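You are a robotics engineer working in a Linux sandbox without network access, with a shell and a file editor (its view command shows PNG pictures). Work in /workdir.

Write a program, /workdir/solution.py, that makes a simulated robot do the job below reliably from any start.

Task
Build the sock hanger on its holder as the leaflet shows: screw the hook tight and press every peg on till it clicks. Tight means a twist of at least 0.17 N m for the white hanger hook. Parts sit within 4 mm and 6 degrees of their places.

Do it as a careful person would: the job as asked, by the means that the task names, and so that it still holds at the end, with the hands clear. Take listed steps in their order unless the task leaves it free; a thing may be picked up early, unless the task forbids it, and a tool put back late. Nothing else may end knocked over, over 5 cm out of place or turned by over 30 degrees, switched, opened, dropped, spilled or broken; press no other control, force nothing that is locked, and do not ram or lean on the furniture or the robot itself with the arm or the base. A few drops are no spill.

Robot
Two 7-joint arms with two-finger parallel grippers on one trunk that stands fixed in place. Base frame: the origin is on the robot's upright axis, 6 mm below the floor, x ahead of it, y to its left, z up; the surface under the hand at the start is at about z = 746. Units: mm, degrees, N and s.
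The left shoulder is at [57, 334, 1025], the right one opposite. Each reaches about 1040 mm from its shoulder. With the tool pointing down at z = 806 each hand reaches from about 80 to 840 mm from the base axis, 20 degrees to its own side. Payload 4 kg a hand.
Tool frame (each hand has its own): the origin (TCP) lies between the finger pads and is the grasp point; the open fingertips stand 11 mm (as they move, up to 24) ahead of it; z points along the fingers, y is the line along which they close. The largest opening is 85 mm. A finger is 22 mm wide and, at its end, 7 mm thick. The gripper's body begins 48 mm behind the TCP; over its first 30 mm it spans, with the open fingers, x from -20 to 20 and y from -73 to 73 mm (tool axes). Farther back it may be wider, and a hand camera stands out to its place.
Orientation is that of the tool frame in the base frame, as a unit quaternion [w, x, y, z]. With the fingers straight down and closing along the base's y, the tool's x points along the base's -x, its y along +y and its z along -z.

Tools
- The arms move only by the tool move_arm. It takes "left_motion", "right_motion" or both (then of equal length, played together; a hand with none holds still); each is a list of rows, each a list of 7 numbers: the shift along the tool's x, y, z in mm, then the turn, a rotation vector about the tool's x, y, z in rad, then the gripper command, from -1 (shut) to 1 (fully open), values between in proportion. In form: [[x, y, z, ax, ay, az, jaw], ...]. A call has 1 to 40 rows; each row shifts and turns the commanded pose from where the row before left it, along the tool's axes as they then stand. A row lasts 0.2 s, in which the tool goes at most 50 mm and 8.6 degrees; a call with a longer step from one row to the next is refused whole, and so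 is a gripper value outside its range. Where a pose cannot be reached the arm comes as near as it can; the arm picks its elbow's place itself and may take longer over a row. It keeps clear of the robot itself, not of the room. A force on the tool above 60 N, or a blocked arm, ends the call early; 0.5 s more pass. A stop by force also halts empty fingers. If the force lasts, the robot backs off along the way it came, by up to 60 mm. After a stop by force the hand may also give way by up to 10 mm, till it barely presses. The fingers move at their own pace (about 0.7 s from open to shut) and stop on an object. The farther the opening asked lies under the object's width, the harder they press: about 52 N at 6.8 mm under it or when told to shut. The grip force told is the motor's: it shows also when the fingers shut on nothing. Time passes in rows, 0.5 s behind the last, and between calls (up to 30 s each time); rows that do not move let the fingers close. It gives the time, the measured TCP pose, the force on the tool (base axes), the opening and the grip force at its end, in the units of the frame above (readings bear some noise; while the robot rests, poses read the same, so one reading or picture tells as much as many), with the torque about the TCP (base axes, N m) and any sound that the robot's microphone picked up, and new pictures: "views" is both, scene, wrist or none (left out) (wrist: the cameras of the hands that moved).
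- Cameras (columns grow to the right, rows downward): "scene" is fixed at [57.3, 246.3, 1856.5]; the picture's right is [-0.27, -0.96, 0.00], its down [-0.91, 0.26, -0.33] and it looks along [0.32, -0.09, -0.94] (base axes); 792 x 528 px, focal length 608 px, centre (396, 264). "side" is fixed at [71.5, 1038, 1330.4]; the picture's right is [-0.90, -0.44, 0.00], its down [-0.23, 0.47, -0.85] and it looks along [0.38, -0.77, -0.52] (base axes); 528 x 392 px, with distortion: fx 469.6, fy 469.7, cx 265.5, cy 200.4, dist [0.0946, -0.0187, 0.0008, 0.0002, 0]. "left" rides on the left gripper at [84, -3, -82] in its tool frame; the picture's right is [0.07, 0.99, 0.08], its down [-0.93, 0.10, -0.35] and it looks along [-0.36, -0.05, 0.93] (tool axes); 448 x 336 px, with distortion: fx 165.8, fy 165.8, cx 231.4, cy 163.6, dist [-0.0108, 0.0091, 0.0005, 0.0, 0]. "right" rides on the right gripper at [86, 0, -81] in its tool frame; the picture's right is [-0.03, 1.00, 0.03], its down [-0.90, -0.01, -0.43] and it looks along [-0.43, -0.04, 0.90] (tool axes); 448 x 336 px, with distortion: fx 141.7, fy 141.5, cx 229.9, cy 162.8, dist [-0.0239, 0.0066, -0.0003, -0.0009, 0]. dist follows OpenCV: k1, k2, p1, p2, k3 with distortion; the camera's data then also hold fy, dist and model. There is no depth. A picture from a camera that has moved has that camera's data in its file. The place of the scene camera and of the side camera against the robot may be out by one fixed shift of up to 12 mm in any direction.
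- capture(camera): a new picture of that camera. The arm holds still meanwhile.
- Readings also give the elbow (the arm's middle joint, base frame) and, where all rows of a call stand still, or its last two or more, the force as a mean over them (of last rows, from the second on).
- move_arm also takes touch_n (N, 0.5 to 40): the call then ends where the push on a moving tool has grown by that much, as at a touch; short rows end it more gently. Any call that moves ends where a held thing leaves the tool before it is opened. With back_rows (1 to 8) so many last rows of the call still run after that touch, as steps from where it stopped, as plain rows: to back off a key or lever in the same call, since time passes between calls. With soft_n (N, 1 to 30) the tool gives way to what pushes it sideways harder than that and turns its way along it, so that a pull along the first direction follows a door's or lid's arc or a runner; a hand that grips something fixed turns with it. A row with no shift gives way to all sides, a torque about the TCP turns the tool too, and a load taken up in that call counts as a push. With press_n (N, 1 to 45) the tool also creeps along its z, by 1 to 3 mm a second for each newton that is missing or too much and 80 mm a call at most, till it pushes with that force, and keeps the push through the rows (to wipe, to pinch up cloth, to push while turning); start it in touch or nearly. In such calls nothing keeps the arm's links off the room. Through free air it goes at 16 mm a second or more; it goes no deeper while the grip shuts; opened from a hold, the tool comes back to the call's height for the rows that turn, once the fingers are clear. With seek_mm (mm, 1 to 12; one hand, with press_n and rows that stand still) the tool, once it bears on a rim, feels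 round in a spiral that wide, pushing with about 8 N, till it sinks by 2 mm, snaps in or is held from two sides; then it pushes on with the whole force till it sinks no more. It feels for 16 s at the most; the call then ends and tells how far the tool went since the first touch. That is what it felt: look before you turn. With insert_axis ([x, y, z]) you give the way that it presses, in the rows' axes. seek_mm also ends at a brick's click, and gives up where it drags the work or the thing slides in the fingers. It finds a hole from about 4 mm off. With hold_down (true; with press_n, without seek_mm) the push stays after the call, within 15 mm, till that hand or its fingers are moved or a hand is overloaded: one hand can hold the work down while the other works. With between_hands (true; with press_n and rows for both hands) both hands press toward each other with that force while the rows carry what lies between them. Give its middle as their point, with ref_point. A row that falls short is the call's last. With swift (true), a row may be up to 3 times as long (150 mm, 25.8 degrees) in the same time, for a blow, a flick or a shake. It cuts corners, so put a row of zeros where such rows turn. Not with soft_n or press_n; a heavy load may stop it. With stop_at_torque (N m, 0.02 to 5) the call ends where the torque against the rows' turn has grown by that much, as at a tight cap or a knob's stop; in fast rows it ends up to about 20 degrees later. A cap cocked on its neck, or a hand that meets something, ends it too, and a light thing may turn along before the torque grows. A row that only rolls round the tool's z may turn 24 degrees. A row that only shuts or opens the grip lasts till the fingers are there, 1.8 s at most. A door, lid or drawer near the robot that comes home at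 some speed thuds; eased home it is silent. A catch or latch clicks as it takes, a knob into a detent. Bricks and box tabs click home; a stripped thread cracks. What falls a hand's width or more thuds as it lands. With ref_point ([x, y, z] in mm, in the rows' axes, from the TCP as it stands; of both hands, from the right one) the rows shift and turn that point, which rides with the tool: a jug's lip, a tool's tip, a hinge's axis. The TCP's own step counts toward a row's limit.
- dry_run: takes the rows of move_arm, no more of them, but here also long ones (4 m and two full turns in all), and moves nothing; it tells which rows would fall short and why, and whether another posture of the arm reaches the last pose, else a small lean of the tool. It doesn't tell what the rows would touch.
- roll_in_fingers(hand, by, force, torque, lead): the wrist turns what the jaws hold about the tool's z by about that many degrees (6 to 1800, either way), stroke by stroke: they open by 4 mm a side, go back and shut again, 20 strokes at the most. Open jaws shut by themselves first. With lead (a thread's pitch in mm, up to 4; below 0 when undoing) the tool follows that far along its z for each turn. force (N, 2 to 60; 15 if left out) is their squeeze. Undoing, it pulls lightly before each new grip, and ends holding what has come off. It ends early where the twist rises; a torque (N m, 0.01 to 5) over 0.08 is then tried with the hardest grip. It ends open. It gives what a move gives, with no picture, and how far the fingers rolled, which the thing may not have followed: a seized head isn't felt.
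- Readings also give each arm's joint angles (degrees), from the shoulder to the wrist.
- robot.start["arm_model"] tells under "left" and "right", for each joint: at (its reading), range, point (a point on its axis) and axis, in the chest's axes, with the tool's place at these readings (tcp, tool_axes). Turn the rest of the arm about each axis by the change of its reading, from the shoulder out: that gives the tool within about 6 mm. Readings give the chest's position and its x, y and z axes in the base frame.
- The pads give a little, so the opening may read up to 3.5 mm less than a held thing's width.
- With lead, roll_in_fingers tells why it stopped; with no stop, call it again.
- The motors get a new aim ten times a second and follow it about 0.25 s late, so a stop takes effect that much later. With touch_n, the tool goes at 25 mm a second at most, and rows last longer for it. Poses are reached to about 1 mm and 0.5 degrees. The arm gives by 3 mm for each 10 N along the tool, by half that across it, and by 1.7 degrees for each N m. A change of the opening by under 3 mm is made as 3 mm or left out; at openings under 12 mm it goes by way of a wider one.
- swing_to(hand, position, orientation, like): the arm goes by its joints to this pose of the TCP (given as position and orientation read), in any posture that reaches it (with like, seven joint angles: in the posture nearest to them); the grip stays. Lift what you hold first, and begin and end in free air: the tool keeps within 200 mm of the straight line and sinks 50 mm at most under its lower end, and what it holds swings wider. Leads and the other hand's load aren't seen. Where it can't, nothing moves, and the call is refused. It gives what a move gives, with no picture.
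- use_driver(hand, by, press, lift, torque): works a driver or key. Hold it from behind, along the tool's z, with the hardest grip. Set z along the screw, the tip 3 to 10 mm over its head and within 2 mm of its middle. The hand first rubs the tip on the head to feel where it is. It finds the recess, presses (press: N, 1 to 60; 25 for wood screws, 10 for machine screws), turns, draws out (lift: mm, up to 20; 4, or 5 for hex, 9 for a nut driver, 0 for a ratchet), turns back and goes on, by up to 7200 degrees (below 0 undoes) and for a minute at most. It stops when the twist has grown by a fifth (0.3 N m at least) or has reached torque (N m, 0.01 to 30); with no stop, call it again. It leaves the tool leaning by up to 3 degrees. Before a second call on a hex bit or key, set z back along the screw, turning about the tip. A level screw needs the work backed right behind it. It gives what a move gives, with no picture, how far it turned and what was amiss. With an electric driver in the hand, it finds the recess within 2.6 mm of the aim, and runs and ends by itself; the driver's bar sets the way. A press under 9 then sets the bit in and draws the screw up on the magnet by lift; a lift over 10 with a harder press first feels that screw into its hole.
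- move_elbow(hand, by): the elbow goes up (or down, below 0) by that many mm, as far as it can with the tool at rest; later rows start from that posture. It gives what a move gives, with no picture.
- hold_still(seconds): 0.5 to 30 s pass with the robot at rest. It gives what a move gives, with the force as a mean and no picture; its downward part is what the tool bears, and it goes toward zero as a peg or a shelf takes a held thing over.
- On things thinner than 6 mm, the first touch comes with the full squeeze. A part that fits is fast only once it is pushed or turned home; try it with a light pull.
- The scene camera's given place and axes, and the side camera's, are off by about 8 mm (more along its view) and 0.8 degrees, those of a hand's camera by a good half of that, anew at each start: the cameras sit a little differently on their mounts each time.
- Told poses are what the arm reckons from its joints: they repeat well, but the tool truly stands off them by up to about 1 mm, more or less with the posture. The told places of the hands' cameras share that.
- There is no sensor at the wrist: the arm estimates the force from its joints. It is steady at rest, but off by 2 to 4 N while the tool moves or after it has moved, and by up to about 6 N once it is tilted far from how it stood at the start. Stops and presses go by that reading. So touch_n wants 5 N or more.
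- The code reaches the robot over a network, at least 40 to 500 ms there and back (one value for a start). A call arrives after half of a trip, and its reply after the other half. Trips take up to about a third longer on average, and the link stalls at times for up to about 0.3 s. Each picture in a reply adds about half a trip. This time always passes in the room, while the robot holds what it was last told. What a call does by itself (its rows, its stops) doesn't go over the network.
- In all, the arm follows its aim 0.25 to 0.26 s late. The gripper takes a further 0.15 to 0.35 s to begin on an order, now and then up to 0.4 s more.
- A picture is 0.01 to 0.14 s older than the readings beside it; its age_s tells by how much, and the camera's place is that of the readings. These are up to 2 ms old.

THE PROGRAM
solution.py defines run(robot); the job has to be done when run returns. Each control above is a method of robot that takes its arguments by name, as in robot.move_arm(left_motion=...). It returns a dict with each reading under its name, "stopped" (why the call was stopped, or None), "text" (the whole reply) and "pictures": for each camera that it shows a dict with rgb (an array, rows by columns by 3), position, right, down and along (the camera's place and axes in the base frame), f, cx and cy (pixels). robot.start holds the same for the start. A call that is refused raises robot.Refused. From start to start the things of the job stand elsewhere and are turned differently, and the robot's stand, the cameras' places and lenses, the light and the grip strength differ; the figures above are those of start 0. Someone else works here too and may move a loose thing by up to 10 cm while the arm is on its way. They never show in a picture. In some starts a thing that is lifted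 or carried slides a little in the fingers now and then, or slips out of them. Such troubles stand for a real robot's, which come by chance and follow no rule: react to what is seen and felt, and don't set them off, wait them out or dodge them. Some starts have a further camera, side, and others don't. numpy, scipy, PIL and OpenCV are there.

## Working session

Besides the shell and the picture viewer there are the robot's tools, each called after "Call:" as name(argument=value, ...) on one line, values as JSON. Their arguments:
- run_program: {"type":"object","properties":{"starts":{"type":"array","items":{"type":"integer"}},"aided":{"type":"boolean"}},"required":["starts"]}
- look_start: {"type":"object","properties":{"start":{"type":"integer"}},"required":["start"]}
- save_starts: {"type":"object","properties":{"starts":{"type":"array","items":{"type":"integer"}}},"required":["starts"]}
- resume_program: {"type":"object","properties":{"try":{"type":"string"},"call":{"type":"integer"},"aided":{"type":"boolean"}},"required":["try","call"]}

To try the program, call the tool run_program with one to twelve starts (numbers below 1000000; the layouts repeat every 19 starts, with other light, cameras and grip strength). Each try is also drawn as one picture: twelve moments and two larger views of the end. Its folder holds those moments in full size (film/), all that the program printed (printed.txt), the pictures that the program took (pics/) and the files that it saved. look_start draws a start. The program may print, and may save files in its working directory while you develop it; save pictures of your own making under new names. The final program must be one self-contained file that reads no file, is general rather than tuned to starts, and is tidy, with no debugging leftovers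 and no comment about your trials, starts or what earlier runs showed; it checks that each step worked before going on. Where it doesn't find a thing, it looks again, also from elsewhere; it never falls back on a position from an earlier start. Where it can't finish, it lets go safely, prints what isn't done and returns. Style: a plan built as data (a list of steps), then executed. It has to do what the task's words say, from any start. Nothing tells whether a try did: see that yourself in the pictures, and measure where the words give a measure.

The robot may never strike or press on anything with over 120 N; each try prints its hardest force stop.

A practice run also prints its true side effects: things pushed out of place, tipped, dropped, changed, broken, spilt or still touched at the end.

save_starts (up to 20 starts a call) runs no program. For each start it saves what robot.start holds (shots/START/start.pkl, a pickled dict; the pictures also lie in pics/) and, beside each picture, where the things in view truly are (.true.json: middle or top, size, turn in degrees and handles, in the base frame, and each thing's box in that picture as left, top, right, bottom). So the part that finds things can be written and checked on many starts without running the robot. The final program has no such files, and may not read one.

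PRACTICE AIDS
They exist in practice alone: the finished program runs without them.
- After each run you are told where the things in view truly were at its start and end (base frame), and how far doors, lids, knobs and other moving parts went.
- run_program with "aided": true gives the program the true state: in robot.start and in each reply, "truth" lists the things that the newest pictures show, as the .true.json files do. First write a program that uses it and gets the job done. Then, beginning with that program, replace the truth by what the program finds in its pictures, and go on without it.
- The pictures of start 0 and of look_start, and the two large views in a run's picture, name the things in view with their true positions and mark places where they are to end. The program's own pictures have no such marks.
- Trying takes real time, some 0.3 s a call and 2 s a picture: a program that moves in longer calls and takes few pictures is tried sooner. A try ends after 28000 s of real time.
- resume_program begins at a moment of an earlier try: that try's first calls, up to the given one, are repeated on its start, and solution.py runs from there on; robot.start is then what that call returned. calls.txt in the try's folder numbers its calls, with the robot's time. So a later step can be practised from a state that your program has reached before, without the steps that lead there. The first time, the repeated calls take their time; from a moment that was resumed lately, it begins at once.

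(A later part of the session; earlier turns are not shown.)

```bash
cd /workdir && cat src/75_move.py src/80_plan.py src/85_work.py
```

```text
# ---------------------------------------------------------------- moving clear of everything

AMPLE = 25.0


class Space:
    """What a hand has to keep clear of: clouds of points, the table, and the table's two ends."""

    def __init__(self, clouds, table, ends):
        self.clouds, self.table, self.ends = clouds, table, ends
        self.lows, self.highs = (np.array([pick(cloud, 0) for cloud in clouds]) for pick in (np.min, np.max))

    def room(self, shape, pose, above=1.0):
        """The gap round a shape at a pose, up to AMPLE; it has to stay `above` the table."""
        corners = apply(pose, shape.corners)
        low, high = corners.min(0), corners.max(0)
        if low[2] < self.table + above or low[1] < self.ends[0] or high[1] > self.ends[1]:
            return -AMPLE
        near = np.flatnonzero(((self.highs > low - AMPLE) & (self.lows < high + AMPLE)).all(1))
        points = apply(inverse(pose), np.vstack([self.clouds[i] for i in near] + [np.empty((0, 3))]))
        points = points[((points > shape.corners.min(0) - AMPLE) & (points < shape.corners.max(0) + AMPLE)).all(1)]
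        return min(shape.distance(points).min(), AMPLE) if len(points) else AMPLE


class Mover:
    """Takes the hands from place to place. `loads` holds, for each hand, a thing and its pose in the tool."""

    def __init__(self, rig, bench):
        self.rig, self.bench = rig, bench
        self.loads, self.parked = {}, set()
        self.ends = min(-490, bench.hub.pose[1, 3] - 600), max(490, bench.hub.pose[1, 3] + 750)
        rig.arms["right"].rightmost = self.ends[0] + 55

    def space(self, *without, beside=None):
        clouds = [apply(thing.pose, thing.shape.skin) for thing in self.bench.things if thing not in without]
        if beside:
            clouds.append(apply(self.rig.pose(OTHER[beside]), gripper(round(self.rig.gap(OTHER[beside]))).skin))
        return Space(clouds, self.bench.table, self.ends)

    def _is_free(self, hand, space, postures):
        """Whether the hand, its load and its elbow stay clear while the joints go from posture to posture."""
        path = np.vstack([np.linspace(a, b, int(np.abs((b - a) * [3, 3, 3, 3, 2, 2, 1]).max() / 8) + 2)
                          for a, b in zip(postures, postures[1:])])
        poses, joints, _ = self.rig.arms[hand].forward(path)
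        if joints[1:, 3:, 1].min() < min(space.ends[0] + 45, joints[0, 3:, 1].min()):
            return False
        shapes = [(gripper(round(self.rig.gap(hand))), np.eye(4))]
        if hand in self.loads:
            shapes.append((self.loads[hand][0].shape, self.loads[hand][1]))
        for shape, offset in shapes:
            least = min(AMPLE, *(space.room(shape, pose @ offset) for pose in poses[[0, -1]])) - 3
            if any(space.room(shape, pose @ offset, 12) < least for pose in poses[1:-1]):
                return False
        return True

    def _routes(self, hand, goal, posture):
        """Ways to the goal, the lowest first: a pose to rise to, and the postures to swing through from there."""
        arm, here, joints = self.rig.arms[hand], self.rig.aim[hand], self.rig.joints(hand)

        def lifted(pose, like):
            rises = [shift(z=rise) @ pose for rise in np.arange(35, self.bench.table + 470 - pose[2, 3], 35)]
            return [(pose, like)] + [(up, q) for up in rises if (q := arm.nearest(up, like)) is not None]

        pairs = sorted(itertools.product(lifted(here, joints), lifted(goal, posture)),
                       key=lambda pair: sum(pose[2, 3] ** 2 for pose, _ in pair))
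        for (up, first), (_, last) in pairs:
            yield up, [first, last]
        high = arm.best([self.parking(hand)])[0]
        for (up, first), (_, last) in pairs:
            yield up, [first, np.r_[high[:6], (first[6] + last[6]) / 2], last]

    def _legs(self, hand, first, last):
        """Postures that split a swing into legs that are nearly straight."""
        places = self.rig.arms[hand].forward(np.linspace(first, last, 13))[0][:, :3, 3]
        bulge = np.linalg.norm(places - np.linspace(places[0], places[-1], 13), axis=1).max()
        if bulge < 140 and places[:, 2].min() > places[[0, -1], 2].min() - 30:
            return [last]
        return self._legs(hand, first, (first + last) / 2) + self._legs(hand, (first + last) / 2, last)

    def travel(self, hand, goal, posture):
        rig, arm = self.rig, self.rig.arms[hand]
        self.parked.discard(hand)
        space = self.space(*self.loads.get(hand, ())[:1], beside=hand)
        route = next((route for route in self._routes(hand, goal, posture) if self._is_free(hand, space, route[1])), None)
        if route is None:
            raise Trouble(f"no free way for the {hand} hand")
        up, postures = route
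        if apart(up, rig.aim[hand])[0] > 1:
            self.line(hand, up)
        for leg in [leg for pair in zip(postures, postures[1:]) for leg in self._legs(hand, *pair)]:
            pose = goal if leg is posture else arm.forward(leg[None])[0][0]
            if stopped := rig.swing(hand, pose, leg):
                raise Trouble(f"the {hand} hand was stopped: {stopped}")
        if max(apart(rig.aim[hand], goal)) > 2:
            self.line(hand, goal, rest=1)

    def approach(self, hand, *poses):
        """Travel to the first pose, in a posture that suits the others too."""
        self.travel(hand, poses[0], self.rig.arms[hand].best(poses)[0])

    def line(self, hand, *poses, **options):
        for path in (poses, poses[-1:], poses[-1:]):
            if stopped := self.rig.move(hand, list(path), **options):
                raise Trouble(f"the {hand} hand was stopped: {stopped}")
            if max(apart(self.rig.pose(hand), poses[-1])) < 1.8:
                return
        if max(apart(self.rig.pose(hand), poses[-1])) > 6:
            raise Trouble(f"the {hand} hand fell short of its aim")

    def parking(self, hand):
        side = SIDE[hand]
        return upright([400, side * max(400, side * self.bench.hub.pose[1, 3] + 460), self.bench.table + 400], 0) @ FINGERS_DOWN

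    def park(self, hand):
        if hand not in self.parked:
            self.travel(hand, self.parking(hand), self.rig.arms[hand].best([self.parking(hand)])[0])
            self.parked.add(hand)

    def look(self, hand, target, distance, roll=0.0, lean=(0, 0, 0)):
        """A list of one picture of a place, the camera being rolled and leant about as asked; empty if out of reach."""
        arm, eye = self.rig.arms[hand], self.rig.mount(hand)[:3, 3]
        self.park(OTHER[hand])
        outward, space = unit((target - arm.shoulder) * [1, 1, 0]), self.space(beside=hand)
        for farther, extra in itertools.product((0, 50, 100), (0, 12, -12, 24, -24, 36, 48)):
            pose = turn(np.cross(Z, lean - extra * outward)) @ turn((heading(outward) + roll) * Z) @ FINGERS_DOWN
            pose[:3, 3] = target - apply(pose, eye + (distance + farther) * turn(-14 * Y)[:3, 2])
            posture, cost = arm.best([pose])
            if cost < 1.5 and space.room(gripper(round(self.rig.gap(hand))), pose, AMPLE) >= AMPLE:
                self.travel(hand, pose, posture)
                return [self.rig.capture(hand)]
        return []




# ---------------------------------------------------------------- choosing part, hand, grasp and seat

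Grasp = namedtuple("Grasp", "pose width cost")
Carry = namedtuple("Carry", "thing seat hand grasp choice")
HOVER, PLAY, BARRED = 45.0, 16.0, 100.0
LIFT = {"arm": 50.0, "hook": 50.0, "peg": 100.0}


def pinches(at, width, cost, tilts, beyond=lambda slant: 0.0):
    """Grasps that close along the y axis of `at`, with the camera on its +x side and the tips `beyond` its origin."""
    return [Grasp(at @ turn(tilt * Y) @ shift(z=finger_tip(width) - beyond(np.radians(abs(tilt)))) @ FINGERS_DOWN, width,
                  cost + (tilt / 40) ** 2 + max(tilt, 0) / 40) for tilt in tilts]


@lru_cache(maxsize=None)
def grasps(kit, name):
    """The ways to hold a part so that it can be fitted, as poses of the tool against it."""
    size, tilts, found = kit.scale, (0, -12, -24, -36, -48, -58, 12, 24, 36), []
    for side in (0, 180):
        if name == "arm":
            for x, cost in ((42, 0), (54, 0.3), (101, 2)):
                found += pinches(upright((x * size, 0, 3), side), 8 * size, cost + (180 - side) / 200, tilts,
                                 lambda slant: -11 * np.tan(slant))
        elif name == "peg":
            found += pinches(upright((0, -3.6 * size, -7.5 * size), side), 20.2 * size, side / 900, tilts, lambda slant: 7.5 * size)
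            found += pinches(upright((0, 0, -12.5 * size), side + 90), 13 * size, 1.0, (0, -12, -24, -34, 12, 24),
                             lambda slant: -11 * np.tan(slant))
        else:
            for angle in range(-84, 85, 12):
                wire = shift(z=Kit.RING_HEIGHT * size) @ turn(angle * Y) @ shift(z=Kit.RING_RADIUS * size)
                hidden = angle < -12 if side == 0 else angle > 12
                found += pinches(wire @ turn(side * Z), 2 * Kit.WIRE * size, (angle / 80) ** 2 + 3 * hidden, [0], lambda slant: 13.5)
    skin = getattr(kit, name).skin
    return [grasp for grasp in found if gripper(round(grasp.width + 4)).distance(apply(inverse(grasp.pose), skin)).min() > 0]


def strokes(name, tool):
    """The tool's poses on its way straight down to a part or a seat."""
    return [shift(z=rise) @ tool for rise in (LIFT[name], LIFT[name] / 3, 0)]


class Planner:
    def __init__(self, mover):
        self.mover, self.arms = mover, mover.rig.arms
        self.failures = Counter()

    def costs(self, name, place, space):
        """For each grasp and hand: how awkward it is at a part or seat, and the wrist's roll there."""
        options = grasps(self.mover.bench.kit, name)
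        costs, rolls = np.full((len(options), 2), BARRED), np.zeros((len(options), 2))
        for number, grasp in enumerate(options):
            path = strokes(name, place.pose @ grasp.pose)
            for side, hand in enumerate(HANDS):
                posture, cost = self.arms[hand].best(path[::2])
                costs[number, side], rolls[number, side] = min(cost + 1.5 * self.failures[place, (number, side)], BARRED), posture[6]
            if costs[number].min() < BARRED:
                room = min([space.room(gripper(round(grasp.width + PLAY)), pose) for pose in path]
                           + [space.room(gripper(round(grasp.width)), path[-1])])
                costs[number] += grasp.cost + max(0, 7 - room) / 4 + (room < 1) * BARRED / 4 + (1 + path[-1][2, 2])
        return costs, rolls

    def choose(self, things, seats):
        """The next carry, such that the other things can still reach the other seats."""
        name, mover = things[0].name, self.mover
        picks = np.array([self.costs(name, thing, mover.space(thing)) for thing in things])[:, None]
        puts = np.array([self.costs(name, seat, mover.space(*[seat.parent] * (name == "peg"))) for seat in seats])[None]
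        costs = (picks + puts)[:, :, 0] + np.abs(picks - puts)[:, :, 1] / 300
        costs += [0.4 * (hand in mover.parked) for hand in HANDS]
        least = costs.min((2, 3))
        pairs = [pair for pair in zip(*linear_sum_assignment(least ** 1.5)) if least[pair] < BARRED / 4]
        if not pairs:
            raise Trouble(f"no hand can take a loose {name} to a free seat")

        def carry(pair):
            number, side = map(int, np.unravel_index(costs[pair].argmin(), costs[pair].shape))
            return Carry(things[pair[0]], seats[pair[1]], HANDS[side], grasps(mover.bench.kit, name)[number], (number, side))

        def turn_in_line(pair):
            """Parts that the hanger will overhang go first, then those of the hand that is at work, the awkward ones first."""
            thing = things[pair[0]]
            reach = np.linalg.norm(apply(thing.pose, thing.shape.core)[:, :2] - mover.bench.hub.pose[:2, 3], axis=1).min()
            return min(reach, 200) if name == "arm" else 0, carry(pair).hand in mover.parked, -least[pair]

        return carry(min(pairs, key=turn_in_line))


# ---------------------------------------------------------------- taking, fitting and screwing

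ABOVE = {"arm": 30.0, "hook": 15.0, "peg": 14.0}
TWIST, PITCH = 0.26, 3.0


class Fitter:
    """The hands' work on one part at a time."""

    def __init__(self, mover):
        self.mover, self.rig, self.bench = mover, mover.rig, mover.bench

    def confirm(self, thing, hand):
        """Measure a loose thing from just above it."""
        shot, before = self.rig.capture(hand), thing.pose
        views = self.bench.views([shot], thing)
        sureness = rating(thing, views, LYING, [6, 4, 2.5, 1.5])
        swapped = Thing(thing.name, thing.shape, thing.colour, upright(thing.middle, 180) @ shift(*-thing.middle) @ thing.pose)
        if thing.name == "arm" and (other := rating(swapped, views, LYING, [6, 4, 2.5, 1.5])) > sureness:
            thing.pose, sureness = swapped.pose, other
        changed = max(apart(before, thing.pose)) > 6
        if sureness < (0.8 if changed else 0.5):
            self.bench.things.remove(thing)
        self.bench.forget_moved(shot, thing)
        if changed or self.bench.missing():
            raise Trouble(f"the {thing.name} or a thing near it is not where it was seen")

    def pick(self, carry):
        rig, mover, thing, hand = self.rig, self.mover, carry.thing, carry.hand
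        mover.park(OTHER[hand])
        rig.grip(hand, carry.grasp.width + PLAY)
        tool = thing.pose @ carry.grasp.pose
        mover.approach(hand, shift(z=HOVER) @ tool, tool)
        self.confirm(thing, hand)
        tool = thing.pose @ carry.grasp.pose
        mover.line(hand, shift(z=HOVER - 12) @ tool, tool, step=5, rest=1, touch_n=9)
        rig.grip(hand, SHUT)
        if abs(rig.gap(hand) - carry.grasp.width) > 2.5:
            raise Trouble(f"the fingers shut to {rig.gap(hand):.1f} mm, which is not the {thing.name}'s width")
        mover.loads[hand] = thing, inverse(rig.pose(hand)) @ thing.pose
        mover.line(hand, shift(z=25) @ tool, step=7)
        mover.line(hand, shift(z=LIFT[thing.name]) @ tool, step=30)

    def sight_load(self, hand):
        """Measure how the part sits in the fingers; gives the picture."""
        shot, (thing, held) = self.rig.capture(hand), self.mover.loads[hand]
        thing.pose = shot.tool @ held
        views = self.bench.views([shot], thing)
        thing.pose, share = refine(thing, views, [1.5, 1.5, 0.2, 0.3, 2, 0.5], [8, 5, 3, 2, 1.5], shot.tool @ shift(z=17))
        if self.rig.gap(hand) < 2:
            raise Trouble(f"the {thing.name} has left the fingers")
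        if share > 0.35:
            self.mover.loads[hand] = thing, inverse(shot.tool) @ thing.pose
        return shot

    def sight_seat(self, seat, shot):
        """Where a seat lies as this picture has it."""
        bench, parent = self.bench, seat.parent
        views, reaches = bench.views([shot], parent), [5, 3, 2, 1.5]

        def place(values):
            return bench.hub.pose @ upright([*values[:2], 0], values[2]) @ inverse(bench.hub.pose) @ parent.pose

        def features(shot, pose):
            if parent is bench.hub:
                return [hub_edges(shot, pose, bench.kit)]
            return [(*outline(shot, placed(pose, parent.shape.solids)), parent.colour)]

        values, share = adjust(features, place, [1, 1, 1], views, reaches)
        return place(values) @ seat.offset if share > 0.45 else seat.pose

    def load_pose(self, hand):
        return self.rig.pose(hand) @ self.mover.loads[hand][1]

    def tool_for(self, hand, pose):
        """The tool's pose that puts its load at a pose."""
        return pose @ inverse(self.mover.loads[hand][1])

    def bring(self, carry):
        """Take the part to just over its seat; a peg's body has to pass beside the arm."""
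        hand, name, seat = carry.hand, carry.thing.name, carry.seat.pose
        self.mover.approach(hand, *strokes(name, self.tool_for(hand, seat)))
        if name == "peg":
            self.sight_load(hand)
            self.mover.line(hand, *(self.tool_for(hand, seat @ shift(0, -4, rise)) for rise in (90, 24)), step=12)
        self.mover.line(hand, self.tool_for(hand, seat @ shift(z=ABOVE[name])), step=10, rest=2)

    def relax(self, hand, idle):
        """Take the push off, so that the hand does not jump when it lets go."""
        for _ in range(4):
            if (excess := self.rig.push(hand) - idle) > 3.5:
                self.rig.move(hand, [shift(z=excess / 3) @ self.rig.aim[hand]], step=2)

    def lower(self, carry, seat):
        """Let the part down into its seat, feeling for it if need be, and press a peg bit by bit; tells whether it is home."""
        rig, hand, name = self.rig, carry.hand, carry.thing.name
        idle, entered = rig.push(hand), {"arm": 2, "hook": 4, "peg": 5}[name]

        def rise():
            return (self.load_pose(hand) - seat)[2, 3]

        rig.sounds.clear()
        rig.move(hand, [self.tool_for(hand, seat @ shift(z=z)) for z in (ABOVE[name] - 2, -3)], step=2, touch_n=6)
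        if rise() > entered and not rig.clicked():
            rig.stay(hand, 5, press_n=10, seek_mm=4, insert_axis=(-rig.aim[hand][2, :3]).tolist())
        if name == "peg" and rise() < entered:
            overhung = np.linalg.norm((seat - self.bench.hub.pose)[:2, 3]) > Kit.POST_RADIUS * self.bench.kit.scale
            for _ in range(25):
                if rig.clicked() or rig.push(hand) - idle > (24 if overhung else 42) or rise() < -2.5:
                    break
                rig.move(hand, [shift(z=-1.3) @ rig.aim[hand]])
        home = rig.clicked() if name == "peg" else rise() < entered
        self.relax(hand, idle)
        return home

    def fit(self, carry):
        hand, thing = carry.hand, carry.thing
        self.bring(carry)
        for _ in range(3):
            seat = self.sight_seat(carry.seat, self.sight_load(hand))
            if self.lower(carry, seat):
                break
            self.mover.line(hand, shift(z=ABOVE[thing.name] - (self.load_pose(hand) - seat)[2, 3]) @ self.rig.aim[hand], step=4)
            self.mover.line(hand, self.tool_for(hand, seat @ shift(z=ABOVE[thing.name])), rest=2)
        else:
            raise Trouble(f"the {thing.name} does not go home")
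        self.let_go(hand)
        thing.pose = seat
        self.check(thing, carry.seat, [self.rig.capture(hand)])

    def let_go(self, hand):
        self.mover.loads.pop(hand, None)
        self.rig.grip(hand, min(self.rig.gap(hand) + PLAY, OPEN))
        self.mover.line(hand, shift(z=HOVER) @ self.rig.aim[hand], step=15, rest=1)

    def check(self, thing, seat, shots):
        """See that a part sits in its seat."""
        thing.seat = None
        if rating(thing, self.bench.views(shots, thing), [1, 1, 1, 1, 1, 1], [5, 3, 2, 1.5]) < 0.45:
            self.bench.things.remove(thing)
            raise Trouble(f"the {thing.name} is not seen in its seat")
        off, askew = apart(thing.pose, seat.pose)
        if off > 4 or askew > (20 if thing.name == "hook" else 6):
            raise Trouble(f"the {thing.name} sits {off:.1f} mm and {askew:.0f} degrees off its seat")
        thing.seat = seat
        if thing.name == "arm":
            thing.pose = seat.pose

    def screw(self, hook):
        """Turn the hook home stroke by stroke, slowly toward the end, so that the hub does not turn along."""
        rig, mover, size = self.rig, self.mover, self.bench.kit.scale
        top = shift(z=(Kit.RING_HEIGHT + Kit.RING_RADIUS) * size + 11) @ FINGERS_DOWN
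        hub = self.bench.hub.pose[:3, 3]

        def tool(angle, rise=0.0):
            return upright([*hub[:2], max(hook.pose[2, 3], hub[2]) + rise], angle) @ top

        def ease(hand):
            """The cost of a hand's work, and the tool's yaw at which its wrist is not rolled."""
            level = heading(hub - rig.arms[hand].shoulder)
            return rig.arms[hand].best([tool(level, 35), tool(level)])[1] + 0.4 * (hand in mover.parked), level, hand

        _, level, hand = min(map(ease, HANDS))
        mover.park(OTHER[hand])
        rig.grip(hand, 30)
        firm = 0
        for _ in range(10):
            yaw = level + 35 + wrap(heading(hook.pose[:3, 0]) - level - 35, 180)
            mover.approach(hand, tool(yaw, 35), tool(yaw))
            mover.line(hand, tool(yaw), step=5, rest=1, touch_n=9)
            for _ in range(20):
                turned, twist = self.twist(hand, yaw - level + 90, hook.pose[2, 3] - hub[2] > 4.5 * size)
                yaw, hook.pose = yaw - turned, hook.pose @ upright(-turned / 360 * PITCH * Z, -turned)
                firm = (firm if turned < 12 else 0) + (twist > TWIST)
                if firm == 2 or yaw < level - 85:
                    break
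            mover.line(hand, tool(yaw, 35))
            if firm == 2:
                hook.pose[2, 3] = hub[2]
                return
        raise Trouble("the hook does not come tight")

    def twist(self, hand, angle, briskly):
        """Grip the hook, turn it and let go; tells how far it went and the twist that was let off at the end."""
        rig = self.rig
        rig.grip(hand, SHUT)
        if abs(rig.gap(hand) - 2 * Kit.WIRE * self.bench.kit.scale) > 2.5:
            raise Trouble("the fingers did not find the hook")
        start, angle = rig.pose(hand), angle if briskly else min(angle, 36)
        path = [rig.aim[hand] @ upright(part / 360 * PITCH * Z, part) for part in (angle / 3, 2 * angle / 3, angle)]
        rig.move(hand, path, angle=6 if briskly else 1, stop_at_torque=0.4 if briskly else 0.32)
        rig.stay(hand, 3)
        turned, twist = (heading((inverse(start) @ rig.pose(hand))[:3, 0]) + 20) % 360 - 20, rig.twist(hand)
        rig.grip(hand, 30)
        rig.stay(hand, 3)
        return turned, twist - rig.twist(hand)
```

```bash
cd /workdir && cat src/90_job.py dev/rec.py dev/vis.py b.sh lg.sh
```

```text
# ---------------------------------------------------------------- the job

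class Job:
    """The steps of the work. Each may be called again after trouble."""

    def __init__(self, robot):
        self.rig = Rig(robot)
        self.shots = [self.rig.shot(camera, picture) for camera, picture in robot.start["pictures"].items()]
        self.bench = self.mover = self.planner = self.fitter = self.colours = self.carry = None
        self.holders, self.seats, self.attempt = [], {}, 0

    def find_holder(self):
        rig = self.rig
        if self.attempt:
            for hand in HANDS:
                aside = upright([330 + 60 * self.attempt, 330 * SIDE[hand], NOMINAL_TABLE + 420], 0) @ FINGERS_DOWN
                rig.swing(hand, aside, rig.arms[hand].best([aside])[0])
            self.shots = [rig.capture(shot.name) for shot in self.shots]
        self.bench = Bench(shift(*spot_holder(self.shots)), 1.0, self.shots)
        unknown = Shape([box(-280, 300, -600, 600, 0, 5)], grain=20)
        self.bench.things.append(Thing("all that may stand about", unknown, "white", self.bench.hub.pose))
        self.mover, self.shots = Mover(rig, self.bench), []

    def survey(self, hand):
        """Look at the leaflet, at the holder from all sides, which also trues the camera, and at the hand's side of the table."""
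        rig, bench, look = self.rig, self.bench, self.mover.look
        hub, side, way = bench.hub.pose[:3, 3], SIDE[hand], -np.copysign(1, rig.joints(hand)[6])
        home = heading(rig.arms[hand].shoulder - hub) + 12 * self.attempt
        shots = look(hand, apply(bench.face, [-40 * side, 140, 0]), 290, 150 * way, -35 * bench.leaflet.pose[:3, 0])
        round_hub = [shot for roll, bearing, lean in [(135, 70, 22), (45, 25, 22), (-45, -25, 22), (-135, -70, 22), (-70, 0, 0)]
                     for shot in look(hand, hub, 220, roll * way, lean * turn((home + bearing) * Z)[:3, 0])]
        pose, scale, fix, share = measure_holder(round_hub, hub)
        if share < 0.75:
            raise Trouble("the holder's outline does not fit the pictures")
        rig.fix[hand], bench.hub.pose = fix, pose
        self.holders.append((pose, scale))
        for shot in shots + round_hub:
            shot.pose = shot.told @ fix
        self.shots += shots + round_hub + self.look_over(hand)

    def look_over(self, hand):
        places = [(-60, 230), (150, 230), (150, 430), (-60, 430)]
        return [shot for x, y in places for shot in
                self.mover.look(hand, self.bench.hub.pose[:3, 3] + [x, SIDE[hand] * y, -80], 330, 50 * wrap(self.attempt, 3))]

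    def read_leaflet(self):
        if self.attempt:
            self.shots += self.mover.look(HANDS[self.attempt % 2], apply(self.bench.face, [0, 100, 0]), 230, 90,
                                          -35 * self.bench.leaflet.pose[:3, 0])
        poses, scales = zip(*self.holders)
        self.bench = Bench(between(poses[0], poses[-1], 0.5), np.mean(scales), self.shots)
        self.colours = peg_colours(self.shots, self.bench.face)
        self.bench.take_stock(self.shots)
        self.mover.bench = self.bench
        self.planner, self.fitter = Planner(self.mover), Fitter(self.mover)
        hub, kit = self.bench.hub, self.bench.kit
        self.seats["teal"] = [Seat(hub, kit.arm_seat(slot)) for slot in range(6)]
        self.seats["plastic"] = [Seat(hub, upright(8.5 * kit.scale * Z, yaw)) for yaw in range(0, 360, 20)]

    def find_parts(self):
        shots = []
        for hand in sorted(HANDS, key=self.mover.parked.__contains__):
            if self.bench.missing():
                self.rig.grip(hand, OPEN)
                shots += self.look_over(hand)
                self.bench.take_stock(shots)
        if self.bench.missing():
            raise Trouble("not found: " + ", ".join(f"{count} {name}" for name, _, count in self.bench.missing()))

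    def fit(self, name, colour):
        self.find_parts()
        things = self.bench.named(name, colour)
        free = [seat for seat in self.seats[colour] if all(thing.seat is not seat for thing in things)]
        self.carry = self.planner.choose([thing for thing in things if not thing.seat], free)
        self.fitter.pick(self.carry)
        self.fitter.fit(self.carry)
        self.carry = None

    def fit_peg(self, pin):
        self.fit("peg", self.colours[pin])

    def screw_hook(self):
        self.fitter.screw(self.bench.named("hook")[0])

    def measure_arms(self):
        """The hub has some play on the holder, so screwing may have turned it."""
        bench, hand = self.bench, min(HANDS, key=self.mover.parked.__contains__)
        self.rig.grip(hand, OPEN)
        shots = [shot for roll in (60, -60) for shot in self.mover.look(hand, bench.hub.pose[:3, 3], 270, roll)]
        arms = bench.named("arm")
        solids = [solid for arm in arms for solid in placed(arm.seat.offset, arm.shape.solids)]
        values, share = adjust(lambda shot, pose: [(*outline(shot, placed(pose, solids)), "teal")],
                               lambda values: bench.hub.pose @ upright(values[:3], values[3]), [0.5, 0.5, 0.1, 3],
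                               bench.views(shots, *arms), [8, 5, 3, 2, 1.5])
        if share < 0.5:
            raise Trouble("the arms are not seen in their places")
        bench.hub.pose = bench.hub.pose @ upright(values[:3], values[3])
        for arm in arms:
            arm.pose = arm.seat.pose
        for pin, colour in enumerate(self.colours):
            self.seats[colour] = [Seat(arm, bench.kit.peg_seat(pin)) for arm in arms]

    def withdraw(self):
        for hand in HANDS:
            self.mover.park(hand)

    def recover(self):
        """After trouble: let go of what is held and bring the hand clear."""
        carry, self.carry = self.carry, None
        if carry:
            self.planner.failures.update([(carry.thing, carry.choice), (carry.seat, carry.choice)])
            if carry.hand in self.mover.loads and carry.thing in self.bench.things:
                self.bench.things.remove(carry.thing)
            self.fitter.let_go(carry.hand)


Step = namedtuple("Step", "what do arguments", defaults=[()])
ATTEMPTS = 3

PLAN = [
    Step("find the holder", Job.find_holder),
    *(Step(f"look round with the {hand} hand", Job.survey, (hand,)) for hand in HANDS),
    Step("read the leaflet", Job.read_leaflet),
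    Step("find all parts", Job.find_parts),
    *(Step(f"fit arm {number + 1}", Job.fit, ("arm", "teal")) for number in range(6)),
    Step("set the hook on the hub", Job.fit, ("hook", "plastic")),
    Step("screw the hook tight", Job.screw_hook),
    Step("measure the arms", Job.measure_arms),
    *(Step(f"press on {ring} peg {number + 1}", Job.fit_peg, (pin,))
      for pin, ring in enumerate(("inner", "outer")) for number in range(6)),
    Step("take the hands away", Job.withdraw),
]


def run(robot):
    job = Job(robot)
    for number, step in enumerate(PLAN):
        for job.attempt in range(ATTEMPTS):
            try:
                step.do(job, *step.arguments)
                break
            except (Trouble, robot.Refused) as trouble:
                print(f"Could not {step.what} yet: {trouble}")
                job.recover()
        else:
            print("Not done: " + "; ".join(step.what for step in PLAN[number:]))
            job.withdraw()
            return


import pickle, sys, time, traceback
_out=sys.stdout
sys.stdout=open('out.txt','w',buffering=1)
LOG=[]; TRUTH=[]
def r1(v): return np.round(v,1).tolist()
def six(a,b): d=inverse(a)@b; return r1(np.r_[d[:3,3],turn_of(d)])
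_note=Rig._note
def capture_(self,camera):
    r=self.robot.capture(camera=camera); TRUTH[:]=r.get('truth') or []
    return self.shot(camera,r['pictures'][camera])
Rig.capture=capture_
def terr(th):
    c=[t for t in TRUTH if th.name in t['name']]
    if not c: return ''
    t=min(c,key=lambda t:np.linalg.norm(t['centre']-th.middle)); return f"true{r1(th.pose[:3,:3].T@(t['centre']-th.middle))} {wrap(t['yaw']-heading(th.pose[:3,0])):.0f} t{t.get('tilt','')}"
_shot=Rig.shot
def shot_(self,camera,picture):
    J=getattr(self,'job',None)
    c=dict(picture); c.update(hand=camera,tag=sys._getframe(2).f_code.co_name,fix=self.fix[camera],truth=list(TRUTH),read={k:v for k,v in self.now.items() if k not in('pictures','text')})
    if J and J.fitter: c.update(things=[(t.name,t.colour,t.pose,t.seat is not None) for t in J.bench.things],scale=J.bench.kit.scale,loads={h:(J.bench.things.index(l[0]),l[1]) for h,l in J.mover.loads.items() if l[0] in J.bench.things})
    with open('log.pks','ab') as f: pickle.dump(c,f)
    print(f'  pic {len(LOG)} {c["tag"]}'); LOG.append(0)
    return _shot(self,camera,picture)
Rig.shot=shot_
_swing=Rig.swing
def swing_(self,hand,pose,q):
    q0=self.joints(hand); t0=self.now['clock']; r=_swing(self,hand,pose,q); L=self.now
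    print(f'  {t0:.0f}-{L["clock"]:.0f} swing {hand[0]} {np.round(pose[:3,3]).astype(int)} by {np.abs(q-q0).max():.0f} dq {np.abs(q-self.joints(hand)).max():.0f} err {apart(self.pose(hand),pose)[0]:.1f} gap {self.gap(hand)}',np.round(q).astype(int).tolist(),r or '',*[l for l in L['text'].split('\n') if l.startswith('heard')]); return r
Rig.swing=swing_
_move=Rig.move
def move_(self,hand,poses,*a,**k):
    r=_move(self,hand,poses,*a,**k); L=self.now
    print(f'  {L["clock"]:.0f} move {hand[0]} {np.round(poses[-1][:3,3]).astype(int)} err {r1(self.pose(hand)[:3,3]-poses[-1][:3,3])} {apart(self.pose(hand),poses[-1])[1]:.1f} F{L[hand+"_ft_force"]} Tz {L[hand+"_ft_torque"][2]} gap {self.gap(hand)}',*[f'{x}={y}' for x,y in k.items() if x not in('step','rest','angle','insert_axis')],(r or '')[:44],*[l for l in L['text'].split('\n') if l.startswith('heard')]); return r
Rig.move=move_
_adjust=adjust; ADJ=[]
def adjust(*a,**k):
    v,q=_adjust(*a,**k); ADJ.append((v,q)); return v,q
def watch(cls,name,tell):
    f=getattr(cls,name)
    def g(self,*a,**k):
        ADJ.clear(); r=None
        try:
            r=f(self,*a,**k); return r
        finally:
            try: print(' >',name,tell(self,r,*a),*[f'{r1(v)} q{q:.2f}' for v,q in ADJ[:2] if name not in('take_stock','choose')])
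            except Exception as e: print(' >',name,'?',repr(e))
    setattr(cls,name,g)
watch(Fitter,'confirm',lambda s,r,t,h:terr(t))
watch(Fitter,'sight_load',lambda s,r,h:terr(s.mover.loads[h][0]))
watch(Fitter,'sight_seat',lambda s,r,seat,shot:six(seat.pose,r))
watch(Fitter,'lower',lambda s,r,c,seat:f'{r} {six(seat,s.load_pose(c.hand))}')
watch(Fitter,'check',lambda s,r,t,seat,shots:f'{six(seat.pose,t.pose)} {terr(t)}')
watch(Planner,'choose',lambda s,r,*a:f'{r.hand} {r.choice} at {r1(r.thing.middle)} to {r1(r.seat.pose[:3,3])} tilt {angle_between((r.seat.pose@r.grasp.pose)[:3,2],-Z):.0f} w {r.grasp.width:.0f}')
watch(Fitter,'twist',lambda s,r,*a:np.round(r,2))
watch(Job,'measure_arms',lambda s,r,*a:'')
watch(Bench,'take_stock',lambda s,r,*a:s.missing())
_init=Job.__init__
def init_(self,robot): _init(self,robot); self.rig.job=self; globals()['JOB']=self
Job.__init__=init_
def _step(s):
    def do(job,*a): print('STEP',s.what,job.attempt,f'cpu {time.process_time():.0f}'); return getattr(Job,s.do.__name__)(job,*a)
    return s._replace(do=do)
PLAN=[_step(s) for s in PLAN]
_run=run
def run(robot):
    try: _run(robot)
    except Exception: print('CRASH',traceback.format_exc()[-900:].replace('\n',' | '))
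    for l in open('out.txt'):
        if l[:4] in('Coul','Not ','CRAS'): _out.write(l[:900 if l[0]=='C' else 130].rstrip()+'\n')
import sys,pickle,glob,time,json
sys.path[:0]=['/workdir','/workdir/dev']
from mont import mont
for _f in sorted(glob.glob('/workdir/src/*.py')): exec(compile(open(_f).read(),_f,'exec'))
np.set_printoptions(suppress=True,precision=2,linewidth=170)
def pose_of(r,h):
    q=r[h+'_orientation']; return frame(r[h+'_position'],Rotation.from_quat([*q[1:],q[0]]).as_matrix())
def overlay(shot,uvs,size=560,box=None,pad=12):
    allp=np.vstack([u for u in uvs if len(u)]) if box is None else np.array(box,float)
    allp=np.clip(allp,0,shot.size-1)
    lo=allp.min(0)-pad; hi=allp.max(0)+pad; w=(hi-lo).max(); lo=(lo+hi)/2-w/2; s=size/w
    M=np.array([[s,0,-lo[0]*s],[0,s,-lo[1]*s]])
    m=cv2.warpAffine(np.clip(shot.rgb,0,255).astype(np.uint8)[...,::-1],M,(size,size),flags=cv2.INTER_CUBIC)
    for uv,col in zip(uvs,[(0,0,255),(255,0,0),(0,255,0),(255,0,255)]*9):
        for u in uv: cv2.circle(m,tuple(int(x) for x in np.round((u-lo)*s*4)),4,col,-1,cv2.LINE_AA,2)
    return m
def show(ims,cols=3): mont(ims,'/workdir/tmp/a.png',cols,1.0)
class _R: pass
def records(run):
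    f=open((glob.glob(f'/workdir/runs/{run}/log.pks')+glob.glob(f'/workdir/runs/{run}*/log.pks'))[0],'rb'); L=[]
    while True:
        try: L.append(pickle.load(f))
        except EOFError: return L
def shots_of(run,usefix=True):
    L=records(run); r=_R(); r.start=L[0]['read']; rig=Rig(r); S=[]
    for c in L:
        rig.now=c['read']
        if usefix: rig.fix[c['hand']]=c['fix']
        s=rig.shot(c['hand'],c); s.tag=c['tag']; s.rec=c; S.append(s)
    return rig,S
def pic(s,i=''):
    m=np.clip(s.rgb,0,255).astype(np.uint8)[...,::-1].copy(); cv2.putText(m,f'{i} {s.tag}',(3,12),0,0.45,(0,0,255),1); return m
def calibrated(run):
    rig,S=shots_of(run); cal=pickle.load(open(f'/workdir/runs/{run}/cal.pkl','rb'))
    for s in S:
        if s.name in cal: s.pose=s.told@cal[s.name][2]
    return rig,S,cal['left'][0],(cal['left'][1]+cal['right'][1])/2
def tri(obs):
    A=np.zeros((3,3)); b=np.zeros(3)
    for s,uv in obs:
        d=s.rays(np.array(uv,float)); M=np.eye(3)-np.outer(d,d); A+=M; b+=M@s.pose[:3,3]
    return np.linalg.solve(A,b)
RUNS=[r.split('/')[-2] for r in sorted(glob.glob('/workdir/runs/*/cal.pkl'))]
def best_shots(S,p,n):
    ok=[s for s in S if s.name in HANDS and s.shows(s.project(p),15) and lookup(heights(s,s.robot),s.project(p))==0]
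    return sorted(ok,key=lambda s:np.linalg.norm(s.local(p)))[:n]
def around(s,p,r,size,uvs=()):
    u=s.project(p); w=r*s.focal[0]/s.local(p)[2]; return overlay(s,list(uvs),size=size,box=[u-w,u+w],pad=0)
def sub(f,a,b,n=1):
    s=open(f).read(); assert a in s,(f,a); open(f,'w').write(s.replace(a,b) if n==0 else s.replace(a,b,n))
def bench_at(s):
    c=s.rec; b=Bench.__new__(Bench); b.kit=Kit(c['scale']); b.things=[]
    for n,col,p,seat in c['things']:
        sh={'holder':b.kit.stand,'leaflet':Shape([box(0,1,0,1,0,1)])}.get(n) or getattr(b.kit,n); t=Thing(n,sh,col,p); t.seat=seat or None; b.things.append(t)
    b.stand,b.hub,b.leaflet=b.things[:3]; b.table=b.stand.pose[2,3]+c['scale']*Kit.TABLE; b.load=None
    for h,(i,held) in c['loads'].items():
        b.load=b.things[i]; b.load.pose=(s.tool if h==s.name else pose_of(c['read'],h))@held
    return b
def drawn(s,i='',k=1.0,paint=None):
    m=np.clip(s.rgb,0,255).astype(np.uint8)[...,::-1].copy()
    b=bench_at(s) if 'things' in s.rec else None
    if paint:
        if b: b.views([s])
        m=(np.dstack([s.paint(paint)]*3)*255).astype(np.uint8)
    k*=448/m.shape[1]; m=cv2.resize(m,None,fx=k,fy=k,interpolation=cv2.INTER_CUBIC)
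    for t in (b.things[3:] if b else []):
        try: P,N=in_sight(s,*outline(s,t.solids),b.views([s],t)[0][1])
        except Exception: continue
        for u in s.project(P)[::3]: cv2.circle(m,tuple(int(x) for x in (u+.5)*k),0 if k<1.3 else 1,(0,0,255),-1)
    cv2.putText(m,f'{i} {s.tag}',(3,12),0,0.45,(0,0,255),1); return m
def state(run,i=-1):
    rig,S=shots_of(run); s=S[i]; b=bench_at(s); rig.now=s.rec['read']; rig.aim={h:rig.pose(h) for h in HANDS}
    H=[x for x in S if x.tag=='look' and 'things' not in x.rec]
    for x in H: x.pose=x.told@rig.fix[x.name]
    b.leaflet,b.face=find_leaflet(H,b.stand.pose[:3,3],b.table); b.things[2]=b.leaflet
    return rig,S,b,Mover(rig,b)
cd /workdir; cat src/*.py dev/rec.py $1 > solution.py; python -c "import ast;ast.parse(open('/workdir/solution.py').read())"
# lg.sh run pattern before after [max]
grep -m${5:-1} -B$3 -A$4 -- "$2" /workdir/runs/$1/out.txt | tr -d ',' | sed 's/stopped in row/@/; s/ (left hand)//; s/ (right hand)//' | cut -c1-140
```

```bash
cd /workdir && cat dev/p1.py; cat tmp/j2.py; cat tmp/k2.py; cat dev/ed.py pg.py; ls runs | tr '\n' ' '
```

```text
import numpy as np
from scipy.spatial.transform import Rotation as Ro
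def run(robot):
    h=HAND; L=dict(robot.start)
    def R(): q=L[h+'_orientation']; return Ro.from_quat([*q[1:],q[0]])
    P0=np.array(L[h+'_position']); R0=R(); F0=np.array(L[h+'_ft_force']); T0=np.array(L[h+'_ft_torque'])
    def mv(rows,jaw=-1,**k):
        M=R().as_matrix()
        r=robot.move_arm(**{h+'_motion':[[*(M.T@x[:3]),*np.radians(M.T@(list(x[3:]) or [0,0,0])),jaw] for x in rows]},**k); L.update(r)
        s='snap' in r['text']
        print(*np.round(L[h+'_position']-P0,1),'|',*np.round((R()*R0.inv()).as_rotvec(degrees=True),1),'| F',*np.round(L[h+'_ft_force']-F0,1),'| T',*np.round(L[h+'_ft_torque']-T0,2),'SNAP'*s,'stop'*bool(r['stopped'])); return s
    F=lambda:L[h+'_ft_force']-F0
    if MODE=='null':
        for i in range(14):
            if mv([[*(F()[:2]/4),-2]]) or F()[2]>34: break
    if MODE=='wig':
        while F()[2]<11:
            if mv([[*(F()[:2]/4),-2]]): return
        for a in ([1,0],[1,0],[-3,0],[-1,0],[2,1],[0,1],[0,-3],[0,-1],[0,2]):
            if mv([[0,0,0,*a,0]]): break
    if MODE=='top':
        mv([[0,0,0]],-0.15); mv([[0,0,20]],-0.15); mv([[0,0,0]]); y=R().as_matrix()[:,1]*SGN*3.6
        mv([[*y[:2],0]]); mv([[0,0,-2]]*8,touch_n=5)
        for i in range(14):
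            if mv([[*(F()[:2]/4),-2]]) or F()[2]>34: break
exec(open('dev/vis.py').read())
from lay import start
for s,L in pickle.load(open(f'tmp/lay{sys.argv[1]}.pkl','rb')).items():
    if len(sys.argv)>2 and str(s) not in sys.argv[2:]: continue
    r=_R(); r.start=start(s); rig=Rig(r)
    find_leaflet=lambda *a:(Thing('leaflet',Shape(L['card'][0],1,10),'white',L['card'][1]),None)
    b=Bench(L['hub'],L['sc'],[]); k=b.kit
    b.things+=[Thing('arm',k.arm,'teal',p) for p in L['arms']]+[Thing('peg',k.peg,'pink',p) for p in L['pegs']]+[Thing('hook',k.hook,'plastic',p) for p in [L['hook']] if p is not None]
    m=Mover(rig,b); P=Planner(m); t0=time.time(); o=[]
    def do(name,seats,things):
        while seats and things:
            try: c=P.choose(things,seats)
            except Trouble: o.append(f'FAIL{len(things)}'); break
            o.append(f'{c.hand[0]}{P.last[0]:.1f}'); c.thing.pose=c.seat.pose; c.thing.seat=c.seat; things.remove(c.thing); seats.remove(c.seat); m.parked={OTHER[c.hand]}
        o.append('|')
    do('arm',[Seat(b.hub,k.arm_seat(i)) for i in range(6)],b.named('arm'))
    for a in b.named('arm'): b.things.remove(a)
    b.things+=[Thing('arm',k.arm,'teal',b.hub.pose@k.arm_seat(i)) for i in range(6)]
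    do('hook',[Seat(b.hub,upright((0,0,8.5),y)) for y in range(0,360,20)],b.named('hook'))
    pegs=b.named('peg')
    for pin in (0,1):
        use=[Thing('peg',k.peg,'pink',p) for p in (L['pegs'][:6] if pin==0 else L['pegs'][-6:])]
        b.things=[t for t in b.things if t.name!='peg' or t.seat or not any(t.overlaps(u) for u in use)]+use
        do('peg',[Seat(a,k.peg_seat(pin)) for a in b.named('arm')],use)
    print(s,f'{time.time()-t0:.0f}s',*o)
exec(open('dev/vis.py').read())
from lay import truth
_rating=rating; Q={}
def rating(t,*a): Q[t]=_rating(t,*a); return Q[t]
runs=(RUNS+[r.split('/')[1] for r in sorted(glob.glob('runs/01[5-6]*'))]) if len(sys.argv)<3 else sys.argv[2:]
for run in runs[int(sys.argv[1])::2]:
    if run in RUNS: rig,S,hub,sc=calibrated(run); H=[s for s in S if s.name in HANDS and s.tag!='start']
    else:
        rig,S=shots_of(run); H=[s for s in S if s.tag=='look' and 'things' not in s.rec]; c=[s.rec for s in S if 'things' in s.rec][0]; hub,sc=c['things'][0][2],c['scale']
        for s in H: s.pose=s.told@rig.fix[s.name]
    b=Bench(hub,sc,H); t=time.time(); Q.clear(); b.take_stock(H); h=b.named('hook')
    print(run,f'{time.time()-t:.0f}s',b.missing(),{n:np.round(sorted(Q[t] for t in b.named(n))[:2],2).tolist() for n in('rack','arm','peg','hook')},h and strength_at('plastic',apply(h[0].pose,h[0].shape.core),b.views(H,h[0])).mean().round(2),'false',round(max([q for t,q in Q.items() if t.name=='hook' and not any(map(t.overlaps,h))]+[0]),2))
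def sub(f,a,b,n=1):
    f='/workdir/src/'+f+'.py' if '/' not in f else f
    s=open(f).read(); assert a in s,(f,a); open(f,'w').write(s.replace(a,b) if n==0 else s.replace(a,b,n))
def block(f,a,b,new):
    f='/workdir/src/'+f+'.py' if '/' not in f else f
    s=open(f).read(); i=s.index(a); j=s.index(b,i+1) if b else len(s); open(f,'w').write(s[:i]+new+s[j:])
# pg.py run... : one line per peg fit
import sys,re,glob
for run in sys.argv[1:]:
  for d in sorted(glob.glob(f'/workdir/runs/{run}')):
    print('==',d.split('/')[-1]); t=open(d+'/out.txt').read()
    for l in t.split('\n'):
        if '> measure_arms' in l: print(l)
    for b in t.split('STEP ')[1:]:
        if 'peg' not in b.split('\n')[0]: continue
        o=[b.split('\n')[0].split(' cpu')[0][9:].replace(' peg','')]; pre=None
        for l in b.split('\n'):
            if '> choose' in l: o.append(l.split()[2][0]+l.split('tilt')[1])
            if '> sight_seat' in l: o.append('yaw'+l.split(']')[0].split(',')[-1])
            if 'seek_mm' in l: o.append('SEEK')
            if 'snap' in l: o.append(f'snap {pre}->'+re.search(r'F(\[.*?\])',l)[1].split(',')[-1]+(' touch' if 'touch_n' in l else ''))
            if '> lower' in l: o.append(l[9:10]+l[l.index('['):].replace(',',''))
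            if m:=re.search(r'F(\[.*?\])',l): pre=m[1].replace(',','')
        print(*o)
002_start0 003_start0 004_start0 005_start0 006_start0 008_start0 009_start0 010_start0 011_start0 012_start0 012_start13 013_start1 014_start11 014_start12 014_start15 014_start2 014_start5 014_start9 015_start0 015_start5 016_start13 016_start14 016_start2 016_start8 017_start20 017_start22 017_start23 017_start25 017_start26 017_start28 017_start29 017_start30 018_start28 019_start28 020_start28 
```

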